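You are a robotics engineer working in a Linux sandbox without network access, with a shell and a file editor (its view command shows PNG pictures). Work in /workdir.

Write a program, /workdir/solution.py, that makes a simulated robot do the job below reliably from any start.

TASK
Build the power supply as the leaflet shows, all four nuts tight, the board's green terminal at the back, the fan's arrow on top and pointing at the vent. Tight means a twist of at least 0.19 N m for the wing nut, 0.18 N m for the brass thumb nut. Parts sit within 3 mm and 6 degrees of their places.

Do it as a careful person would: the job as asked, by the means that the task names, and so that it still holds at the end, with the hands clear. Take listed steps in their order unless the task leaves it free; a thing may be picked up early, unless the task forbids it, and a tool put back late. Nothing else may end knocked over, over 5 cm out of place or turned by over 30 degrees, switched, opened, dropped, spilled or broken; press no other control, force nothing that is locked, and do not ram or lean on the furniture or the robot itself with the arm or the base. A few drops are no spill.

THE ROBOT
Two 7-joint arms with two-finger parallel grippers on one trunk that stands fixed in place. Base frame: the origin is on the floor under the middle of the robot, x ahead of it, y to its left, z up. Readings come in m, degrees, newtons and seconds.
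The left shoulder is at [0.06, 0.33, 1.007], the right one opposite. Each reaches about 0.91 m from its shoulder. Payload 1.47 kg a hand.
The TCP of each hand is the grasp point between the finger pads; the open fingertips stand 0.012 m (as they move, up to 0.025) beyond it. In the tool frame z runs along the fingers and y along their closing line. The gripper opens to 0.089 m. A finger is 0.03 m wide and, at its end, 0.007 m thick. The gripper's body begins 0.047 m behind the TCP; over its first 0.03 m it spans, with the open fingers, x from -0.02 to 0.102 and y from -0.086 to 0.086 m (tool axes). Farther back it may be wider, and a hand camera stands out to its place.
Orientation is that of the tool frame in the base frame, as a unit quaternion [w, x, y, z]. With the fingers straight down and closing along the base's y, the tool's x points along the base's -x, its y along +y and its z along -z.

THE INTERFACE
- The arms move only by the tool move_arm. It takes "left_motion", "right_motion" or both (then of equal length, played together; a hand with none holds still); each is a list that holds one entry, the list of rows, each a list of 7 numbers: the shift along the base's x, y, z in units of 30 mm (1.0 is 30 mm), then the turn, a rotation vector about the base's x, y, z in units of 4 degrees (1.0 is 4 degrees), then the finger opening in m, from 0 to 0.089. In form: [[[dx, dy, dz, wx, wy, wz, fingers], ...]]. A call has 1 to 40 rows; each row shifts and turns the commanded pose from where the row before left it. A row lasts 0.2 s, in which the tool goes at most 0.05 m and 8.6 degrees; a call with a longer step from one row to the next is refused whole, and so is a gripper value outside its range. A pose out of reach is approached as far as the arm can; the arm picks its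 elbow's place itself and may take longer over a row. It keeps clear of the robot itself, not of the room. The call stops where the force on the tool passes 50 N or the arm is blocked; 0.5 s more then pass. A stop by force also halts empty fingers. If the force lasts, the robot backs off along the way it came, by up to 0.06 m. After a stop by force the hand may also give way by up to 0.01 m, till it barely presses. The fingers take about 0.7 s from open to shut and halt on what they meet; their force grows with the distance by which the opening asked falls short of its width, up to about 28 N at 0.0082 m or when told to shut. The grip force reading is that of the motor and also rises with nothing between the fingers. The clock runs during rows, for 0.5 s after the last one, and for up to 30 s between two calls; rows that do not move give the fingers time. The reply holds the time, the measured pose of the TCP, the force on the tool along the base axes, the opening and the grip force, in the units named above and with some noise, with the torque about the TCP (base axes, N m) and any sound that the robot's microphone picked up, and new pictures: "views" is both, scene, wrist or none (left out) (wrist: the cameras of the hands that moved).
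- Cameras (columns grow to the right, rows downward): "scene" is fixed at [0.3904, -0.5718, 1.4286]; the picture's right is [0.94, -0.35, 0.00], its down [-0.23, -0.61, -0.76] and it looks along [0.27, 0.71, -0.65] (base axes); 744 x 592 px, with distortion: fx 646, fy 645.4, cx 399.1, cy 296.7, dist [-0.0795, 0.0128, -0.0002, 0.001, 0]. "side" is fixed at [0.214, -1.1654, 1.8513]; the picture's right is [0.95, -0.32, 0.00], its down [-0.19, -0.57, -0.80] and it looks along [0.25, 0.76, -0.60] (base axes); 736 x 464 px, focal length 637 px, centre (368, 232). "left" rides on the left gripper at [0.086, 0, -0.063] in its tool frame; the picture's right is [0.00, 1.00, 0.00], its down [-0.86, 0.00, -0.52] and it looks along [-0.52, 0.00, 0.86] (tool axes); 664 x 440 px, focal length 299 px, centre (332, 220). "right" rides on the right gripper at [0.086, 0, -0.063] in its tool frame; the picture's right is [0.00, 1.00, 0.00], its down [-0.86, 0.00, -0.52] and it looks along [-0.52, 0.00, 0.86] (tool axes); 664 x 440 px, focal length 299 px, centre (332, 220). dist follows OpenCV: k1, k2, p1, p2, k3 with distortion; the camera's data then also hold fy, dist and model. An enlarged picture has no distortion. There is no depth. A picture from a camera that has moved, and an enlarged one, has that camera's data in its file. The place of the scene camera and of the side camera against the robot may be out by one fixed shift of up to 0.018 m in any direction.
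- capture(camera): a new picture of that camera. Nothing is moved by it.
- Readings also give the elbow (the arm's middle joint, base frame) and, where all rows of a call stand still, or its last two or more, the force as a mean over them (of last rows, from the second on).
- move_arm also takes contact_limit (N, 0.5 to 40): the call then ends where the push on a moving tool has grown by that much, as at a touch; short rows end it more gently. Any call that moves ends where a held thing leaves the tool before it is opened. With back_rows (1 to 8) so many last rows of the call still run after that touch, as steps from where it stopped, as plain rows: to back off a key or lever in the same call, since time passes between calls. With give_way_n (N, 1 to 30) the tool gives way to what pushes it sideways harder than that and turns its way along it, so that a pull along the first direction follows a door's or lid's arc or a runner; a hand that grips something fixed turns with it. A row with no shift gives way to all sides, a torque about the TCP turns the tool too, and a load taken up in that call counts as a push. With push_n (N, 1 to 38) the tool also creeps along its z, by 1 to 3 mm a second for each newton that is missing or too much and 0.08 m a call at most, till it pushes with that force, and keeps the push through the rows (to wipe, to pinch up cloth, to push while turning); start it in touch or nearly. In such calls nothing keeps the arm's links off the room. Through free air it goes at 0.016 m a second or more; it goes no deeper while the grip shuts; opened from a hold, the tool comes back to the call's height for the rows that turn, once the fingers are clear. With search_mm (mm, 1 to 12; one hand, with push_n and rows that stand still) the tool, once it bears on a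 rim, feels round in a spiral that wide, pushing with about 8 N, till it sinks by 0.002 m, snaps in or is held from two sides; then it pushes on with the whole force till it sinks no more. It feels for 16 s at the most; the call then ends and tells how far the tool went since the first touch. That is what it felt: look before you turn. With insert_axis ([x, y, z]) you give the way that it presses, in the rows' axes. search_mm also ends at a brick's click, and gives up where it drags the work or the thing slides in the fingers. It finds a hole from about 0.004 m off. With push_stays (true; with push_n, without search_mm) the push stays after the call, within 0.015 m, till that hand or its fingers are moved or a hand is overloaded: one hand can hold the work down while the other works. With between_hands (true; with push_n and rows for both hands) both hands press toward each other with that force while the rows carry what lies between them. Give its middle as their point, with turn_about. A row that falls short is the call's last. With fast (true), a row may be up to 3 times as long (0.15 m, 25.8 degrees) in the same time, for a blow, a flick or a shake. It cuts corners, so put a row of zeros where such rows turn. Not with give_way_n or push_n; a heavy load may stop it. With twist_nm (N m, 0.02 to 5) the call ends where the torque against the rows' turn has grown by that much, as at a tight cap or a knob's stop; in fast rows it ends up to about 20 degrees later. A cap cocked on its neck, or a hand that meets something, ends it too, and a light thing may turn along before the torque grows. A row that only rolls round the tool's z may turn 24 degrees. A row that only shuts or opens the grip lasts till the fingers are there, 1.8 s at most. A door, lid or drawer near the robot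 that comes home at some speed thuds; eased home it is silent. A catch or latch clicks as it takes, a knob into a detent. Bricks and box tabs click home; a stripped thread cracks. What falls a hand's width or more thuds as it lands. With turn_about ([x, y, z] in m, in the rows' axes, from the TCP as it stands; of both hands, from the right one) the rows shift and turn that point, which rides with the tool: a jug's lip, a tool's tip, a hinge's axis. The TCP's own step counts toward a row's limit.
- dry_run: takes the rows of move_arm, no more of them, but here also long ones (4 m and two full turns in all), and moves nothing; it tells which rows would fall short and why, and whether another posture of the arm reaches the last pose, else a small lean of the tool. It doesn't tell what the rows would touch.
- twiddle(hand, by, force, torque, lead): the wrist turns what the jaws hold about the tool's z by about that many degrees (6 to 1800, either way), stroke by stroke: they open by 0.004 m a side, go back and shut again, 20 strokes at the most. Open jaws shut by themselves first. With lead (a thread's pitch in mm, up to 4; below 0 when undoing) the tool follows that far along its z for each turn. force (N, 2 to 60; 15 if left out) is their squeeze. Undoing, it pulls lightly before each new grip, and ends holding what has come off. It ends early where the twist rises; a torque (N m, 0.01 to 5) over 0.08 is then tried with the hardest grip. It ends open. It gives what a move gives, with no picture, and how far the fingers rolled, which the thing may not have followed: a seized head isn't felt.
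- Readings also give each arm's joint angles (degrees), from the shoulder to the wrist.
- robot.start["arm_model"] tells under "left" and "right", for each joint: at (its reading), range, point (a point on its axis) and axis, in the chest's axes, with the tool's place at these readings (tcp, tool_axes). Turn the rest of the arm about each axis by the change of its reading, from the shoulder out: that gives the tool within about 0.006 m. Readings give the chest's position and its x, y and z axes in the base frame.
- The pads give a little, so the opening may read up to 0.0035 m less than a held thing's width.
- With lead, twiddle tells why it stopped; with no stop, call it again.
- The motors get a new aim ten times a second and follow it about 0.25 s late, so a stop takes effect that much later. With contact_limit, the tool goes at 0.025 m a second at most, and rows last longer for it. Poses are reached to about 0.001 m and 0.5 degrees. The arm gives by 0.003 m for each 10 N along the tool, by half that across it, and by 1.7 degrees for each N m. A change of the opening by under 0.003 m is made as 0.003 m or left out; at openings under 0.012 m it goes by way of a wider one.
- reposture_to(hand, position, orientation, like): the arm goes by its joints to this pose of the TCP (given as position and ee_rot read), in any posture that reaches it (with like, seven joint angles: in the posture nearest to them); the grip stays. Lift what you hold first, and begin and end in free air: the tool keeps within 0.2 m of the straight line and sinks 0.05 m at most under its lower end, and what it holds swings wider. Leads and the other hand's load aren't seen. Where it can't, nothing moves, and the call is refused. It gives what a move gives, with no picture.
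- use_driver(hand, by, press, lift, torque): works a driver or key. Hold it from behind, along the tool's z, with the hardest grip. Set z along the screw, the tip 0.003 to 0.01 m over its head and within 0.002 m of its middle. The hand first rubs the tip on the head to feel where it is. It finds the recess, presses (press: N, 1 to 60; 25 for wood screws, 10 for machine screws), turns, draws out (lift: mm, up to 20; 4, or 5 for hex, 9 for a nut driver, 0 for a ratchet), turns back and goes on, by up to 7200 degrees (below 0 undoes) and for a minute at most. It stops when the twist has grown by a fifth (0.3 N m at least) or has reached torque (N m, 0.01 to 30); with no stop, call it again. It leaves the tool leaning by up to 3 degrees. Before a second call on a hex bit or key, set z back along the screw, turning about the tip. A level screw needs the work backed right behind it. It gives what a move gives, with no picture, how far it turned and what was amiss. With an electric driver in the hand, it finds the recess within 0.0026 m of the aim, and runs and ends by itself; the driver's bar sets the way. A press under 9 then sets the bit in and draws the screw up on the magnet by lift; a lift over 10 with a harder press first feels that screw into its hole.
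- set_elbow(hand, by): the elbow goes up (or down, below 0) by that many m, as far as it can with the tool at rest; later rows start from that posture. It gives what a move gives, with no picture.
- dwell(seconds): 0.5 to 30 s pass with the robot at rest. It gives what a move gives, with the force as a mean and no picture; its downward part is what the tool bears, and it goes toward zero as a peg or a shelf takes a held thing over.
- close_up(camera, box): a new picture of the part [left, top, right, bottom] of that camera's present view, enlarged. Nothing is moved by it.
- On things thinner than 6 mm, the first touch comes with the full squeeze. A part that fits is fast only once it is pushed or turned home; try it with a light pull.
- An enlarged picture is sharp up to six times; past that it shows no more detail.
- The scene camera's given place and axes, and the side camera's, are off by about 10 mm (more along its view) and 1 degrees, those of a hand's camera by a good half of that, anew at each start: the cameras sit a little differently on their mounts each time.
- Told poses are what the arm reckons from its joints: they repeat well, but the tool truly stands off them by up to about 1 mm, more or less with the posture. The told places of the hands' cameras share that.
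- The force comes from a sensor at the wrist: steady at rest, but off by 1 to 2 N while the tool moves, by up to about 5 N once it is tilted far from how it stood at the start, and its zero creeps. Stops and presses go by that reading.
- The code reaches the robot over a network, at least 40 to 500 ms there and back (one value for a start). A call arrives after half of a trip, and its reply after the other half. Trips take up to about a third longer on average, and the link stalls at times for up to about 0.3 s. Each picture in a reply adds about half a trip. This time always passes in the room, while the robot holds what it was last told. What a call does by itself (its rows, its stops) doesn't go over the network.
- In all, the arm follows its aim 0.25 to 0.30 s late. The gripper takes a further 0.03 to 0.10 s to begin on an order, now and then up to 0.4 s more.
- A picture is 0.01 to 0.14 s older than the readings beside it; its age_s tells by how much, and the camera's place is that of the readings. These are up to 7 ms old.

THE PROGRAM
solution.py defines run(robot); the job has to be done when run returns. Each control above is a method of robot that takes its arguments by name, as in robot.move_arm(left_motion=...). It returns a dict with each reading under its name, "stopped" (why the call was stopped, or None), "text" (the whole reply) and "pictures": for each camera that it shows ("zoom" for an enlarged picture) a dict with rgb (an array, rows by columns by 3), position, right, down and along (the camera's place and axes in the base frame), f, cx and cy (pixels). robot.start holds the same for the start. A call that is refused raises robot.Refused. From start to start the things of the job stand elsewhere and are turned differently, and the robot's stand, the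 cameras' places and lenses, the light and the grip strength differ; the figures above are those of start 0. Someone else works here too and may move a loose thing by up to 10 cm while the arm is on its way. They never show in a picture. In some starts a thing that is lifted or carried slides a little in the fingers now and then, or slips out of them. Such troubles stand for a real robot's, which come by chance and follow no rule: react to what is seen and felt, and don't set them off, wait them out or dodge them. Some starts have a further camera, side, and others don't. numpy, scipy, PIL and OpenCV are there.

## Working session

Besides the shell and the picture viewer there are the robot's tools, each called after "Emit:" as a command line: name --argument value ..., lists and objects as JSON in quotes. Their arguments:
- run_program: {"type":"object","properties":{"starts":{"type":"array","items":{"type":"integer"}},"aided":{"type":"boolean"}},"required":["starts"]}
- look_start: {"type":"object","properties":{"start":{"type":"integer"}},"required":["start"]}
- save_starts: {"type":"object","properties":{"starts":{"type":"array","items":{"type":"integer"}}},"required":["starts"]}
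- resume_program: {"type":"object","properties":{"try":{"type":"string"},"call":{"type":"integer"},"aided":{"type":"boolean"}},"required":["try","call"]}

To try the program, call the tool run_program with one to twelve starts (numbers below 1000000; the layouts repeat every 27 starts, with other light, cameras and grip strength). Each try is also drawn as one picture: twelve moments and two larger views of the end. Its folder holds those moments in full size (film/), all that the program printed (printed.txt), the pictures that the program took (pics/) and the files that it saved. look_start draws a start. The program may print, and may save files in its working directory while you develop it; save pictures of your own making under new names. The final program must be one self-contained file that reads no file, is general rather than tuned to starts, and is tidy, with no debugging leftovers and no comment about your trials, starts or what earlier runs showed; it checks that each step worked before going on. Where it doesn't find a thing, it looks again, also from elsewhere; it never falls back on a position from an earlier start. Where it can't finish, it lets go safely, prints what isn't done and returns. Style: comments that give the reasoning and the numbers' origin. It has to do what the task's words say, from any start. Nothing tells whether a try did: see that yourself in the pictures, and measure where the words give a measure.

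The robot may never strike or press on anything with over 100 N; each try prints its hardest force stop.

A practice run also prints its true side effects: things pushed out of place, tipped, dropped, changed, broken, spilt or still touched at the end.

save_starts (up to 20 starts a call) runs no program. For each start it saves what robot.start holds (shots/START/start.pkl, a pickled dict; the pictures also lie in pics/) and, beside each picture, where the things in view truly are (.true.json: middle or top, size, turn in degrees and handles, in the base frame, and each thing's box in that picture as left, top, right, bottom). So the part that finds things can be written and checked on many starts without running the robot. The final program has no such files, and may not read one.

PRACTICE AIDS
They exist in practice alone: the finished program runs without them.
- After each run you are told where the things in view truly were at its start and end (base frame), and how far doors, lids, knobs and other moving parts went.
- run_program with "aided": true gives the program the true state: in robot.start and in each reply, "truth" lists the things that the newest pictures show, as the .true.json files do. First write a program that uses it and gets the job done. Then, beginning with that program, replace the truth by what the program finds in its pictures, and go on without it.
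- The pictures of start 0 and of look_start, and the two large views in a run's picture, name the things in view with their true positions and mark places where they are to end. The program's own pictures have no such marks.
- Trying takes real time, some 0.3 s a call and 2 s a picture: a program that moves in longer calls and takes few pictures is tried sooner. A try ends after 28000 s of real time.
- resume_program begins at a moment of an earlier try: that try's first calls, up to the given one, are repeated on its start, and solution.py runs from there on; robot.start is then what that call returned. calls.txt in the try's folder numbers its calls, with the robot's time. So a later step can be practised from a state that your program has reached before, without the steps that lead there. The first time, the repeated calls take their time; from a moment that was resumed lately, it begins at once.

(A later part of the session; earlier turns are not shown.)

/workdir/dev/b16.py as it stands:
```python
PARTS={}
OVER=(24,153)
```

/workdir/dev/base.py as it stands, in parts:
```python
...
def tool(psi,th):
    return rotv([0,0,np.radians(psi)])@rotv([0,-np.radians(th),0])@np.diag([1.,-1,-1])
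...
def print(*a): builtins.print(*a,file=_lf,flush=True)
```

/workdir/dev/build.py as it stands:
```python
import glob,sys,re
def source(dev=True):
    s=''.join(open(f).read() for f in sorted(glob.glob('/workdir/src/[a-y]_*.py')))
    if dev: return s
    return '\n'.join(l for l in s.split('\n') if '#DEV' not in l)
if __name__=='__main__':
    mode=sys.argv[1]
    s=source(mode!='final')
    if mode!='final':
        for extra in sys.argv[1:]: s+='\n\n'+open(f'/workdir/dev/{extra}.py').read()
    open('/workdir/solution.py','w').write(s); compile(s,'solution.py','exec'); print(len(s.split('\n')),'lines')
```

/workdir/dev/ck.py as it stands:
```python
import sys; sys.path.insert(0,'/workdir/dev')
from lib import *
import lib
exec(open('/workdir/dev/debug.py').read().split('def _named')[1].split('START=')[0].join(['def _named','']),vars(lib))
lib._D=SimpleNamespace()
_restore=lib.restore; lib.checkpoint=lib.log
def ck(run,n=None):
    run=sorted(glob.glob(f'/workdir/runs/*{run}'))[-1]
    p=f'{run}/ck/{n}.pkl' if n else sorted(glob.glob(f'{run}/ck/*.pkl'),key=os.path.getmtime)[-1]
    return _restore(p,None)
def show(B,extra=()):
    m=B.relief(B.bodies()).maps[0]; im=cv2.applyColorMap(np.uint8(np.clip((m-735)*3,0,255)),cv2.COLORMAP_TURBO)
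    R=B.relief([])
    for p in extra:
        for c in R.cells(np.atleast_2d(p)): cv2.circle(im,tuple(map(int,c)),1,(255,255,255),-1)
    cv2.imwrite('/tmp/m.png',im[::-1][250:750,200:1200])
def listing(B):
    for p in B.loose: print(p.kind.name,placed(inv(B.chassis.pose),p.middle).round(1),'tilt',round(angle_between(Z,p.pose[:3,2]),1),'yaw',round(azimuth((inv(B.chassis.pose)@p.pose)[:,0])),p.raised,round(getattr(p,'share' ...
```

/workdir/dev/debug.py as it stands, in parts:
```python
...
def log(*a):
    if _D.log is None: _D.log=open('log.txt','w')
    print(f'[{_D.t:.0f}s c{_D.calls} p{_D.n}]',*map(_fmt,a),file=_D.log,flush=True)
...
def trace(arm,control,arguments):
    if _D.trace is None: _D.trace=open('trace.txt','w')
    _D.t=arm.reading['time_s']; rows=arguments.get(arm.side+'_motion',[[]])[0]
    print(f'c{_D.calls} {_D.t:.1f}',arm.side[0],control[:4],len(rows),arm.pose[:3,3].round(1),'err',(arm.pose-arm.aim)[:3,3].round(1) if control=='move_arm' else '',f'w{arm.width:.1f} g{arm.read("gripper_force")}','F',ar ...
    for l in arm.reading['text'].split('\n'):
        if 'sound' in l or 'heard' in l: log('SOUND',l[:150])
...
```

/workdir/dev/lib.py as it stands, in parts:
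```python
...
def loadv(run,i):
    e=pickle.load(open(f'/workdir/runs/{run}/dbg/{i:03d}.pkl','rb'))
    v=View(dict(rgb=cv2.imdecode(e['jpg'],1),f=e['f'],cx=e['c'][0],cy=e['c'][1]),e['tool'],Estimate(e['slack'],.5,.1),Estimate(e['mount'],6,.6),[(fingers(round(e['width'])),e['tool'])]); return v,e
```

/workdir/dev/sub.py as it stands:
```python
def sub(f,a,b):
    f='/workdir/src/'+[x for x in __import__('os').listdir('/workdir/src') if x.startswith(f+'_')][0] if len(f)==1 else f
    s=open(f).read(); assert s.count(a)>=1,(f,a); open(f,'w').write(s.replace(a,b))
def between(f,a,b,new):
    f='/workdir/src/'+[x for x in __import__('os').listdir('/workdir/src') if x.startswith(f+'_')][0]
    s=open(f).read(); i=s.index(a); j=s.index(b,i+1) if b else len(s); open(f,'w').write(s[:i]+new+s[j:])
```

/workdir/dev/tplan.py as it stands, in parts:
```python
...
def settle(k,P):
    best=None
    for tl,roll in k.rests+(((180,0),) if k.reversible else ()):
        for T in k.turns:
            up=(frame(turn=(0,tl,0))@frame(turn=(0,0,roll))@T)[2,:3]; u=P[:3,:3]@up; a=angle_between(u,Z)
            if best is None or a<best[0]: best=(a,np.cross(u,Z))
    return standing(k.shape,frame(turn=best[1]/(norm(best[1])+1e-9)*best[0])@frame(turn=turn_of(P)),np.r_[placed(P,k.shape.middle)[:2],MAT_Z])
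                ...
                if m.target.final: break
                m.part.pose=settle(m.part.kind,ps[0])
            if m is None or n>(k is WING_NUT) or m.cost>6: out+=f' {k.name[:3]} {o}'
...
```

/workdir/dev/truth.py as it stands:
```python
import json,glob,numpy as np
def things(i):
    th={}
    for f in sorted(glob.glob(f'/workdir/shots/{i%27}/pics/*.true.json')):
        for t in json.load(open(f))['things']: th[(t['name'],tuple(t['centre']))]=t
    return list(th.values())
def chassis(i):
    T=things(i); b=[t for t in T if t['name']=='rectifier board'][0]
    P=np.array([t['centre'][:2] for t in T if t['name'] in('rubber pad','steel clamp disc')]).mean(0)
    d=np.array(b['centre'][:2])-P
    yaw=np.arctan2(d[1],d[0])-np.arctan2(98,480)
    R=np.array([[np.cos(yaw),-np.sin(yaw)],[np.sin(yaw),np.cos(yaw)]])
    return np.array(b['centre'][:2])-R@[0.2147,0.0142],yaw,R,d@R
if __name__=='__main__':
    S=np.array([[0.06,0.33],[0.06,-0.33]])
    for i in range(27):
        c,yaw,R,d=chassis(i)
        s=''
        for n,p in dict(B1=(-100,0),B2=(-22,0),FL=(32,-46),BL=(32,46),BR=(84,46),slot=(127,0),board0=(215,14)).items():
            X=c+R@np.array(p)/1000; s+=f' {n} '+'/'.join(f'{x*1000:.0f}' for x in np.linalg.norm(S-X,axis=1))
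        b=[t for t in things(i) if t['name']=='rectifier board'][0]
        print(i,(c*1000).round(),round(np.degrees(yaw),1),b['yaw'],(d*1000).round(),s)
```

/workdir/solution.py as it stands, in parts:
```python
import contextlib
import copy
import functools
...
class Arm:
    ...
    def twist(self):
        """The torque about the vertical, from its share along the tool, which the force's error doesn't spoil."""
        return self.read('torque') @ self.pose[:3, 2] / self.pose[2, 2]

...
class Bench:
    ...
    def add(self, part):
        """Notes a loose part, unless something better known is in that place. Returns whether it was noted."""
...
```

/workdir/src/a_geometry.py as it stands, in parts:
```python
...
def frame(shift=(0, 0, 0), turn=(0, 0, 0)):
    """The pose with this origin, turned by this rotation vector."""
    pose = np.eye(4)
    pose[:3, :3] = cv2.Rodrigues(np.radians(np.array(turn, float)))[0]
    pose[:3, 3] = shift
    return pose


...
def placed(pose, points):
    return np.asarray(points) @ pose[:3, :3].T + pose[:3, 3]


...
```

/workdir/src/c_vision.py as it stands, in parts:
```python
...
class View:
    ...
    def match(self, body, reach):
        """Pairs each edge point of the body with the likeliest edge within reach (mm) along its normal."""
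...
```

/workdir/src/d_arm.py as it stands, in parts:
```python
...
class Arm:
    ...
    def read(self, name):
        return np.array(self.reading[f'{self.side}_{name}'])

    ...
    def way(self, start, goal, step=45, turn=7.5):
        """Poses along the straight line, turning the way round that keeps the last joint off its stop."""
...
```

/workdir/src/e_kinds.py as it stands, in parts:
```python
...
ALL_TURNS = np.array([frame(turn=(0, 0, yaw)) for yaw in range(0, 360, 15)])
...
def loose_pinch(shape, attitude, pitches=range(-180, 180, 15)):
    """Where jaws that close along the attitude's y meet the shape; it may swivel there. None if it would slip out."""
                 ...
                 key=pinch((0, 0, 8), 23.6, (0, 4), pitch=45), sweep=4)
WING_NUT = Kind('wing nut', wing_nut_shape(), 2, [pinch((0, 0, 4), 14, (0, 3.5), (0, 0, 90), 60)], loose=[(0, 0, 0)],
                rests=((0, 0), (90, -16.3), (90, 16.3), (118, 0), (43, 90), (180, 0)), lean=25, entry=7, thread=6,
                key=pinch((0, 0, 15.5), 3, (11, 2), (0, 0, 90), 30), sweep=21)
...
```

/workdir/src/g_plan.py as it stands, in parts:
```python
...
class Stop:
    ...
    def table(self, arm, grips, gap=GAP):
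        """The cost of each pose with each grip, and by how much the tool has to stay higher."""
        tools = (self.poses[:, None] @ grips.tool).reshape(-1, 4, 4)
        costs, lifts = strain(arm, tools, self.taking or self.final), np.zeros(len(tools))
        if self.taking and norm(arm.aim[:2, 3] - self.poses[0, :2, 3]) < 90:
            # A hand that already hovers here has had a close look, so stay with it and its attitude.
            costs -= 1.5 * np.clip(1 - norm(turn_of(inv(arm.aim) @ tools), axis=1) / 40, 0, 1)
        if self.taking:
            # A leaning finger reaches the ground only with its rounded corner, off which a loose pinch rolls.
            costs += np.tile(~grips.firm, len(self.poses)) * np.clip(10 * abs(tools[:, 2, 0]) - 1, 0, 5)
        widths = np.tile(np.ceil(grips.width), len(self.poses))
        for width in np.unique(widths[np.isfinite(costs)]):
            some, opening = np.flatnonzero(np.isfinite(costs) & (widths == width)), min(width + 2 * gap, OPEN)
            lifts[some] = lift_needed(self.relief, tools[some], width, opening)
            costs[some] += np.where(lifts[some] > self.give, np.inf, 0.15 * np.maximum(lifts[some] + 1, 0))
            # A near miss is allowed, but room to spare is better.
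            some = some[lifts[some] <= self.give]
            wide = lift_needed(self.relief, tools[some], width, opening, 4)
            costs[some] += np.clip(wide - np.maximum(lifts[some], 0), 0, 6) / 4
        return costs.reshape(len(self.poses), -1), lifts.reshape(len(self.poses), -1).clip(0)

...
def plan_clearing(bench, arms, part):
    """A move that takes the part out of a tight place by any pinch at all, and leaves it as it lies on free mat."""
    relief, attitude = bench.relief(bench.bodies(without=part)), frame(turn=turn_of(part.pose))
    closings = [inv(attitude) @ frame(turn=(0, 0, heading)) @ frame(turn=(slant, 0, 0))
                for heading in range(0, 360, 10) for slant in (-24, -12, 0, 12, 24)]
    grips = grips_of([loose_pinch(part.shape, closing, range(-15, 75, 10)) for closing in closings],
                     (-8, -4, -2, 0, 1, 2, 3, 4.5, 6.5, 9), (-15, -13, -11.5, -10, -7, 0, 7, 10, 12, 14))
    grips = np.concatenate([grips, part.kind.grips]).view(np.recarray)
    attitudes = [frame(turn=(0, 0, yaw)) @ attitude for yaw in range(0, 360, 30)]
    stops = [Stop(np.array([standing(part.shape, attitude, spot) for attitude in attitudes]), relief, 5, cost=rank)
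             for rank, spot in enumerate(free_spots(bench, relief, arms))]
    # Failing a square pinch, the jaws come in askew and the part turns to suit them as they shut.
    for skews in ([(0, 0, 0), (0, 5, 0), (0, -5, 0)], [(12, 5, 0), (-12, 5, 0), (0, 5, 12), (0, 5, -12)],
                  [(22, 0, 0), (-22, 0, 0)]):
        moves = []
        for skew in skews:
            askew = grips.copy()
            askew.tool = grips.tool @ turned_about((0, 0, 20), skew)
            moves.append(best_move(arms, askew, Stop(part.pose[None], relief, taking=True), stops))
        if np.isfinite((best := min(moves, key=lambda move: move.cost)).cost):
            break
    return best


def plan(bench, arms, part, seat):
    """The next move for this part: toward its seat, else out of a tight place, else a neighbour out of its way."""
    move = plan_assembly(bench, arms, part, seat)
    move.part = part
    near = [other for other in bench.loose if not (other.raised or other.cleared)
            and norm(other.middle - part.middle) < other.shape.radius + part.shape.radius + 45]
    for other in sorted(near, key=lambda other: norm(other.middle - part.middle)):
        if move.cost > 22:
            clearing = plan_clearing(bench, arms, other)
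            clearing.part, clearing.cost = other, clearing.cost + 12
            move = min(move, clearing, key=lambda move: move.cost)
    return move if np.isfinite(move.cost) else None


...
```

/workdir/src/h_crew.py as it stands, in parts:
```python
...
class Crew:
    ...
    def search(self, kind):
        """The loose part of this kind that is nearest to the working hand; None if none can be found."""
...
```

```bash
cd /workdir; cat > /tmp/a.py <<'E'
import sys; sys.path.insert(0,'/workdir/dev')
from ck import *
import re
for r in (0,4,7,10,13,16.3,19,-10,-16.3):
    p=loose_pinch(WING_NUT.shape,frame(turn=(0,0,r))); print(r,p and (round(p.width,2),round(p.cost,2)))
for r in sorted(glob.glob('/workdir/runs/01[67]_*')):
    L=open(r+'/log.txt').read().split('\n'); T={int(l.split()[0][1:]):l for l in open(r+'/trace.txt')}
    for i,l in enumerate(L):
        if ' plan ' in l: last=l
        if 'examine True' in l: ex=l
        m=re.match(r'\[\d+s c(\d+) p(\d+)\] take wing nut width (3[45]\S+) (\S+) force (.*)',l)
        if m and abs(float(re.search(r'tilt (\S+)',ex)[1])-90)<3:
            c=int(m[1]); v,e=loadv(os.path.basename(r),int(re.search(r' p(\d+)\]',ex)[1])); N=e['bodies'][0][1]; R=inv(v.tool)@N
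            pos=[np.array(re.search(r'\[([^\]]*)\]',T[k])[1].split(),float) for k in (c-1,c)]; tool=v.tool.copy(); tool[:3,3]=pos[1]
            print(r[14:],m[3],m[4],m[5],'z',pos[0][2],pos[1][2],'slant',round(np.degrees(v.tool[2,1])*np.sign(N[2,1]*R[1,1])),'tilt',round(np.degrees(v.tool[2,0])),'tips in tool',placed(inv(tool)@N,[(0,0,12.1)])[0].round(1),re.search(r'TRUE\[.*\]',ex)[0])
E
python /tmp/a.py
```

```text
0 (np.float64(35.6), np.float64(0.5))
4 (np.float64(35.65), np.float64(0.51))
7 (np.float64(35.58), np.float64(0.59))
10 (np.float64(35.43), np.float64(1.02))
13 (np.float64(35.22), np.float64(1.81))
16.3 (np.float64(34.87), np.float64(3.09))
19 (np.float64(34.5), np.float64(4.47))
-10 (np.float64(35.43), np.float64(1.02))
-16.3 (np.float64(34.87), np.float64(3.09))
016_start1 34.87 13.30 [0.  0.3 8.7] z 777.1 784.5 slant 0 tilt 0 tips in tool [-7.4 -2.9 25.4] TRUE[-0.2 -0.2 -0.2]
016_start1 34.87 35.30 [-0.1  0.2  0.8] z 777.2 777.4 slant 0 tilt 0 tips in tool [-9.8  0.5 18.5] TRUE[-0.1  1.  -0. ]
016_start21 34.87 0.00 [ 2.6 -2.3  8.7] z 776.4 783.1 slant 0 tilt 0 tips in tool [-12.6   4.6  24.2] TRUE[ 0.6 -0.3  0.1]
016_start21 34.87 35.20 [-0.1 -0.4  0. ] z 776.1 776.9 slant -5 tilt -1 tips in tool [-8.7 -1.5 17.8] TRUE[ 0.3 -0.2 -0.1]
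016_start26 34.87 35.20 [-0.6 -0.7  1. ] z 775.9 776.7 slant 2 tilt 0 tips in tool [-8.7 -0.2 17.7] TRUE[-0.1  0.   0. ]
016_start6 34.87 13.20 [ 0.1 -1.1  4.3] z 779.3 783.1 slant 1 tilt 40 tips in tool [-12.4   1.2  22. ] TRUE[-0.2  0.9  0.1]
016_start6 34.87 3.30 [0.8 1.3 4.1] z 776.5 778.0 slant 0 tilt 0 tips in tool [-9.2  0.4 19.3] TRUE[ 1.4 -0.6  0.3]
016_start8 35.53 11.20 [-1.   0.   9.4] z 780.6 787.3 slant 9 tilt 0 tips in tool [-2.2 -3.2 28. ] TRUE[-0.4  0.9 -0.2]
016_start8 34.87 35.10 [-1.2 -0.7  2.2] z 776.5 776.8 slant -1 tilt 1 tips in tool [-9.5 -1.4 17.9] TRUE[1.4 0.3 0.2]
016_start8 34.87 35.10 [-0.7 -0.2  2.5] z 776.4 776.6 slant 0 tilt 0 tips in tool [-9.5 -0.2 18. ] TRUE[0.3 0.3 0.3]
017_start138 34.87 35.20 [-1.9  0.1  2.8] z 776.0 776.5 slant 10 tilt 0 tips in tool [-9.9  2.5 17.2] TRUE[-0.6 -0.8 -0.2]
017_start138 35.58 36.00 [-0.8 -0.8  2.7] z 779.4 779.6 slant 6 tilt 1 tips in tool [-10.    1.6  20.6] TRUE[-1.2 -0.4 -0.1]
017_start142 35.58 23.40 [-4.8 -0.2 11.5] z 780.1 785.3 slant 9 tilt 1 tips in tool [-1.5  0.9 26.7] TRUE[ 0.1  1.  -0. ]
017_start145 35.58 9.50 [-0.9 -0.2  5.2] z 779.6 780.9 slant 8 tilt -1 tips in tool [-9.5 -0.3 21.9] TRUE[-0.6 -0.7 -0.2]
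017_start145 35.25 23.10 [-0.1 -1.3  7.4] z 769.3 774.0 slant 12 tilt 0 tips in tool [ 6.5 -3.2 27.1] TRUE[-0.7 -1.   0.2]
017_start145 35.58 36.00 [-0.1 -0.1  2.9] z 779.4 779.7 slant 9 tilt 0 tips in tool [-10.3   0.   20.8] TRUE[-0.5 -0.7 -0.1]
017_start148 35.58 23.60 [-4.  -1.  12.9] z 779.8 785.4 slant 8 tilt 1 tips in tool [-8.7 -0.9 26.6] TRUE[-0.7  0.3 -0.1]
017_start151 35.58 0.00 [-1.3  0.8  5.7] z 779.4 780.9 slant 9 tilt 0 tips in tool [-9.9  0.5 22.3] TRUE[ 0.3 -0.9  0.1]
017_start151 34.87 35.20 [ 0.6 -0.2  1.8] z 775.6 776.5 slant 1 tilt 0 tips in tool [-9.4 -0.9 17.6] TRUE[-0.  -0.3  0.1]
017_start151 34.87 35.20 [1.5 1.1 2.3] z 775.4 776.4 slant 9 tilt 0 tips in tool [-9.4 -2.2 17.5] TRUE[-0.1 -0.   0.2]
017_start158 34.87 35.20 [-0.2 -0.2  2.5] z 776.0 776.5 slant 9 tilt -1 tips in tool [-9.6  2.7 17.6] TRUE[-0.3  0.7  0.1]
017_start158 34.87 35.20 [-0.6  0.6  3. ] z 775.8 776.3 slant 10 tilt -1 tips in tool [-9.7 -2.6 17.3] TRUE[-0.4  0.4  0.1]
017_start160 35.58 9.20 [-0.4 -0.4  0. ] z 780.3 780.7 slant 8 tilt -1 tips in tool [-10.1  -0.7  21.7] TRUE[-0.1  0.1 -0.2]
017_start160 34.87 35.30 [0.3 1.8 3.5] z 776.2 776.8 slant 10 tilt 0 tips in tool [-10.3  -2.1  17.7] TRUE[-0.4  0.2  0. ]
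017_start24 35.43 35.60 [0.1 0.1 0.4] z 775.0 775.2 slant 8 tilt 0 tips in tool [-9.  -0.2 16.5] TRUE[ 0.7  1.3 -0.9]
```

```bash
cd /workdir; cat > /tmp/e.py <<'E'
import sys; sys.path.insert(0,'/workdir/dev')
from sub import *
sub('e','''60)], loose=[(0, 0, 0)],
''','''60)],
                loose=[(0, 0, roll) for roll in (-16.3, 0, 16.3)],
''')
sub('g','''            # A leaning finger reaches the ground only with its rounded corner, off which a loose pinch rolls.
            costs += np.tile(~grips.firm, len(self.poses)) * np.clip(10 * abs(tools[:, 2, 0]) - 1, 0, 5)
''','''            # Only upright fingers bring their rubber down to the ground, where a loose pinch often lies.
            leaning = np.clip(abs(tools[:, 2, :2]) * (10, 30) - 1, 0, 5).sum(1)
            costs += np.tile(~grips.firm, len(self.poses)) * leaning
''')
E
python /tmp/e.py; python dev/twing.py 7 24 > /tmp/o1 & python dev/twing.py 18 1 >/tmp/o2; wait; cat /tmp/o1 /tmp/o2
```

```text
7 (118, 0) *r14(0,0,w36) l24(28,0,w36) r13(0,65,w35) l3(15,15,w14) last l L30 t0 c-1.6 [18s]
7 (118, 0) *l14(0,0,w35) r24(28,0,w36) l13(0,65,w35) l3(15,15,w14) last l L30 t0 c-1.6 [18s]
7 (43, 90) l3(2,45,w14) last l L30 t0 c-1.5 [0s]
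7 (180, 0) *l14(5,5,w14) FAIL [38s]
7 (90, 16.3) l13(0,65,w35) l3(15,15,w14) last l L30 t0 c-1.6 [2s]
24 (118, 0) *r14(0,0,w35) l24(28,0,w36) r13(0,65,w35) l3(15,15,w14) last l L30 t15 c-0.7 [14s]
24 (118, 0) *r14(0,0,w36) l24(28,0,w36) r13(0,65,w35) l3(15,15,w14) last l L30 t15 c-0.5 [15s]
24 (43, 90) r3(-13,30,w14) last r L30 t30 c1.3 [0s]
24 (180, 0) *l13(5,5,w14) FAIL [33s]
24 (90, 16.3) l13(0,65,w35) l3(15,15,w14) last l L30 t15 c-0.7 [1s]
18 (118, 0) *r14(0,0,w36) l24(28,0,w36) r13(0,65,w35) l3(15,15,w14) last l L30 t15 c-0.6 [15s]
18 (118, 0) *r14(0,0,w36) l25(28,0,w36) r13(0,65,w35) r3(15,15,w14) last r L30 t15 c-0.7 [24s]
18 (43, 90) l4(-13,30,w14) last l L30 t15 c-0.6 [0s]
18 (180, 0) *l13(5,5,w14) FAIL [33s]
18 (90, 16.3) r13(0,65,w35) l3(15,15,w14) last l L30 t15 c-0.6 [1s]
1 (118, 0) *r14(0,0,w36) l24(28,0,w36) r13(0,65,w35) l3(15,15,w14) last l L30 t15 c-0.7 [27s]
1 (118, 0) *r14(0,0,w36) l24(28,0,w36) r13(0,65,w35) r3(15,15,w14) last r L30 t0 c-1.2 [17s]
1 (43, 90) l4(-13,30,w14) last l L30 t15 c-0.7 [0s]
1 (180, 0) *r13(5,5,w14) FAIL [41s]
1 (90, 16.3) l14(0,65,w35) r3(15,15,w14) last r L30 t15 c-0.7 [1s]
```

```bash
cd /workdir; cat > /tmp/e.py <<'E'
import sys; sys.path.insert(0,'/workdir/dev')
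from sub import *
sub('g','''    attitudes = [frame(turn=(0, 0, yaw)) @ attitude for yaw in range(0, 360, 30)]
''','''    # If free mat has not helped, let it go atilt, so that it may come to lie in some other way.
    attitudes = ALL_TURNS[::2] @ attitude @ frame(turn=(0, 25 * part.cleared, 0))
''')
between('g','''    near = [other for other in bench.loose if not''','''    return move if np.isfinite''','''    near = [other for other in bench.loose if not other.raised and (other is part or not other.cleared)
            and norm(other.middle - part.middle) < other.shape.radius + part.shape.radius + 45]
    for other in sorted(near, key=lambda other: norm(other.middle - part.middle)):
        detour = 40 if other.cleared else 14
        if move.cost > detour + 12:
            clearing = plan_clearing(bench, arms, other)
            clearing.part, clearing.cost = other, clearing.cost + detour
            move = min(move, clearing, key=lambda move: move.cost)
''')
sub('/workdir/dev/tplan.py','m.part.pose=settle(m.part.kind,ps[0])','m.part.pose=settle(m.part.kind,ps[0]); m.part.cleared=True')
E
python /tmp/e.py; python dev/tplan.py $(seq 0 13) > /tmp/o1 2>&1 & python dev/tplan.py $(seq 14 26) >/tmp/o2 2>&1; python dev/twing.py 7; wait; cat /tmp/o1 /tmp/o2
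```

```text
7 (118, 0) l24(28,0,w36) r13(0,65,w35) l3(15,15,w14) last l L30 t0 c-1.6 [10s]
7 (118, 0) l24(28,0,w36) r13(0,65,w35) l3(15,15,w14) last l L30 t0 c-1.6 [10s]
7 (43, 90) l3(2,45,w14) last l L30 t0 c-1.5 [0s]
7 (180, 0) *l16(5,5,w14) *r42(5,-20,w36) *r42(5,-20,w36) *r42(5,-20,w36) *r42(5,-20,w36) *r42(5,-20,w36)  [132s]
7 (90, 16.3) l13(0,65,w35) l3(15,15,w14) last l L30 t0 c-1.6 [2s]
0: fan r8(31,45)r3(15,15) [6s]
1: thu *r19(0,0)r7(45,-30)r2(15,15) thu *r19(0,0)l8(45,-30)l2(30,30) [16s]
2: win *r19(0,0)r13(0,65)l3(15,15) [10s]
3: win *l27(10,10)r13(0,65)l3(15,15) fan *r28(55,55)l9(45,-37)r4(15,15) [8s]
4: spa *l23(30,30)l4(30,30) fan r7(30,30)l4(30,30) [7s]
5: spa r7(45,45) boa r9(15,15)l3(15,15) win *l17(5,5)l13(0,65)l3(15,15) fan r7(15,15)l4(30,30) [11s]
6: spa *r16(0,0)r9(60,-10)l2(15,15) fan l7(30,30)l3(0,0) [11s]
7: spa *l21(20,20)r9(60,-10)l2(15,15) spa *r20(0,0)l2(0,0) thu l7(45,-30)l2(15,15) [10s]
8: spa r7(30,30) win *l17(0,0)r13(0,65)l3(15,15) [9s]
9: [5s]
10: win *l18(0,0)r13(0,65)l3(15,15) fan r9(45,-37)l3(15,15) [11s]
11: spa *r18(0,0)r2(0,0) [6s]
12: win *l21(0,0)r13(0,65)l3(15,15) [7s]
13: spa *r29(5,5)l3(15,15) spa r10(60,-10)l2(15,15) fan *r26(45,45)l4(0,0) [7s]
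14: spa r8(60,60) fan r6(15,15)l3(15,15) [7s]
15: spa *l21(20,20)l2(15,15) win *l23(0,0)l13(0,65)l3(15,15) [12s]
16: spa *r21(20,20)r9(60,-10)l2(15,15) [9s]
17: spa l10(60,60) thu *r16(5,5)r7(45,-30)l2(15,15) fan r7(15,15)l3(15,15) [13s]
18: [3s]
19: thu *l16(5,5)l7(45,-30)l2(15,15) [11s]
20: spa r9(60,-10)r2(0,0) win *r25(10,10)r14(0,65)r3(15,15) [7s]
21: spa FA*r16(25,25)*r25(35,35)l3(30,30) [7s]
22: fan r6(30,30)l3(15,15) [6s]
23: fan r12(0,0)l9(60,-30)r3(0,0) [20s]
24: spa *r17(0,0)r4(30,30) [5s]
25: win l20(2,30)l13(0,65)r3(15,15) [13s]
26: win *l19(10,10)r24(28,0)l13(0,65)r3(15,15) fan r8(-3,15) [15s]
```

```bash
cd /workdir; cat > /tmp/e.py <<'E'
import sys; sys.path.insert(0,'/workdir/dev')
from sub import *
sub('a','import contextlib\n','''"""Builds the power supply from its kit, in the order of the leaflet.

Only the hand cameras are used. Each is calibrated against its own fingers and the chassis, and the parts are found by
laying their known shapes over the pictures. For each part a planner picks an arm and a grip; a part that lies badly is
first stood up on free mat. Over its seat the held part and the chassis are measured in the same pictures, and the part
is lowered by feel. Nuts are started, tried with a light pull, run down in strokes and tightened by the measured twist.
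Every seat is looked at before the next step. The sizes of the parts were measured in pictures of the kit.
"""

import contextlib
''')
E
python /tmp/e.py; echo 'PARTS={}
OVER=()' > dev/b16.py; python dev/build.py final; awk 'length>120' solution.py; python - <<'E'
import ast,builtins,symtable
src=open('/workdir/solution.py').read(); top=symtable.symtable(src,'s','exec'); G={s.get_name() for s in top.get_symbols() if s.is_assigned() or s.is_imported() or s.is_namespace()}; used=set()
def walk(t):
    for s in t.get_symbols():
        if s.is_global() and s.is_referenced():
            used.add(s.get_name())
            if s.get_name() not in G and not hasattr(builtins,s.get_name()): print('undefined',t.get_name(),s.get_name())
        if t.get_type()=='function' and s.is_local() and not s.is_referenced() and s.get_name()!='_' and not any(s.get_name() in c.get_identifiers() for c in t.get_children()): print('unused',t.get_name(),s.get_name())
    for c in t.get_children(): walk(c)
walk(top); print(G-used)
E
grep -n "last_seen\|Refused" solution.py; python dev/build.py debug stage1 b16; sed -n '/def confirm/,/def lower/p' src/i_fitter.py | grep -v "#DEV"
```

```text
1908 lines
unused lathe centre
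unused lathe corners
unused genexpr .0
unused chassis_shape side
unused wing_nut_shape outline
unused wing_nut_shape side
unused slab half_width
unused slab ys
unused slab end
unused fit reach
unused genexpr .0
unused genexpr .0
unused grips_of costs
unused genexpr .0
unused all_round self
unused all_round step
unused genexpr .0
unused genexpr z
unused genexpr .0
unused genexpr .0
unused grip_seen kind
unused grip_seen expected
unused genexpr .0
unused bodies without
unused follow_chassis level
unused oddities axis
unused trials level
unused trials axis
unused trials spot
unused genexpr .0
unused recognise point
unused recognise span
unused recognise anyhow
unused genexpr .0
unused genexpr .0
unused genexpr .0
unused genexpr .0
unused genexpr .0
unused lift_needed relief
unused lift_needed margin
unused lift_needed tips
unused lift_needed rest
unused genexpr .0
unused plan_clearing attitudes
unused plan_clearing spot
unused plan_strokes costs
unused cross level
unused find_chassis x
unused find_chassis y
unused genexpr .0
unused genexpr .0
unused genexpr .0
unused genexpr .0
unused genexpr .0
unused genexpr .0
unused start_nut axis
unused start_nut start
unused genexpr .0
{'Y', 'run', '_'}
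601:        except self.robot.Refused as refusal:
2032 lines
    def confirm(self, arm, part):
        """Looks at a loose part from where the hand is, else from above, and returns it as it lies now."""
        self.bench.forget(part)
        for span in (15, 30):
            if span > 15:
                # Glare or a dark ground may hide it from here.
                arm = self.overlook(part.middle + next(self.asides), 230)
            guess = Part(part.kind, part.pose, part.spread[:3], part.spread[3:], part.raised, part.foot)
            if seen := self.examine(arm, part.middle, [part.kind], span, [guess], part.kind):
                break
        else:
            raise Trouble(f'the {part.kind.name} is not where it was')
        self.bench.lost.pop()
        unmoved = bool(norm(seen.middle - part.middle) < 5)
        seen.cleared = part.cleared and unmoved
        if seen.kind is FAN:
            seen.views += part.views * unmoved
            if not read_arrow(seen) and part.views and not unmoved:
                raise Trouble('the fan has been moved')
        return seen

    def approach(self, part, spot):
        """Brings a hand over whatever is to be moved next for this part, and returns that move."""
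        if part.kind is FAN:
            self.read_fan(part)
        looked = None
        for look in range(8):
            if not (move := plan(self.bench, self.arms, part, self.bench.seat(spot))):
                break
            arm, hover = move.arm, self.hover(move.arm, move.tool, 40)
            # The arm's errors change with its posture, so the last look should be from near the grip.
            near = len(arm.way(arm.aim, hover, 25, 25)) == 1 or look > 3
            self.travel(arm, hover)
            if near and looked == (arm, move.part):
                return move
            seen = self.confirm(arm, move.part)
            part, looked = seen if move.part is part else part, (arm, seen)
        for other in {part, *self.bench.doubtful()} & {*self.bench.loose}:
            self.bench.forget(other)
        raise Trouble(f'there is no way to take the {part.kind.name}')

    @staticmethod
    def lower(arm, goal, way, careful):
```

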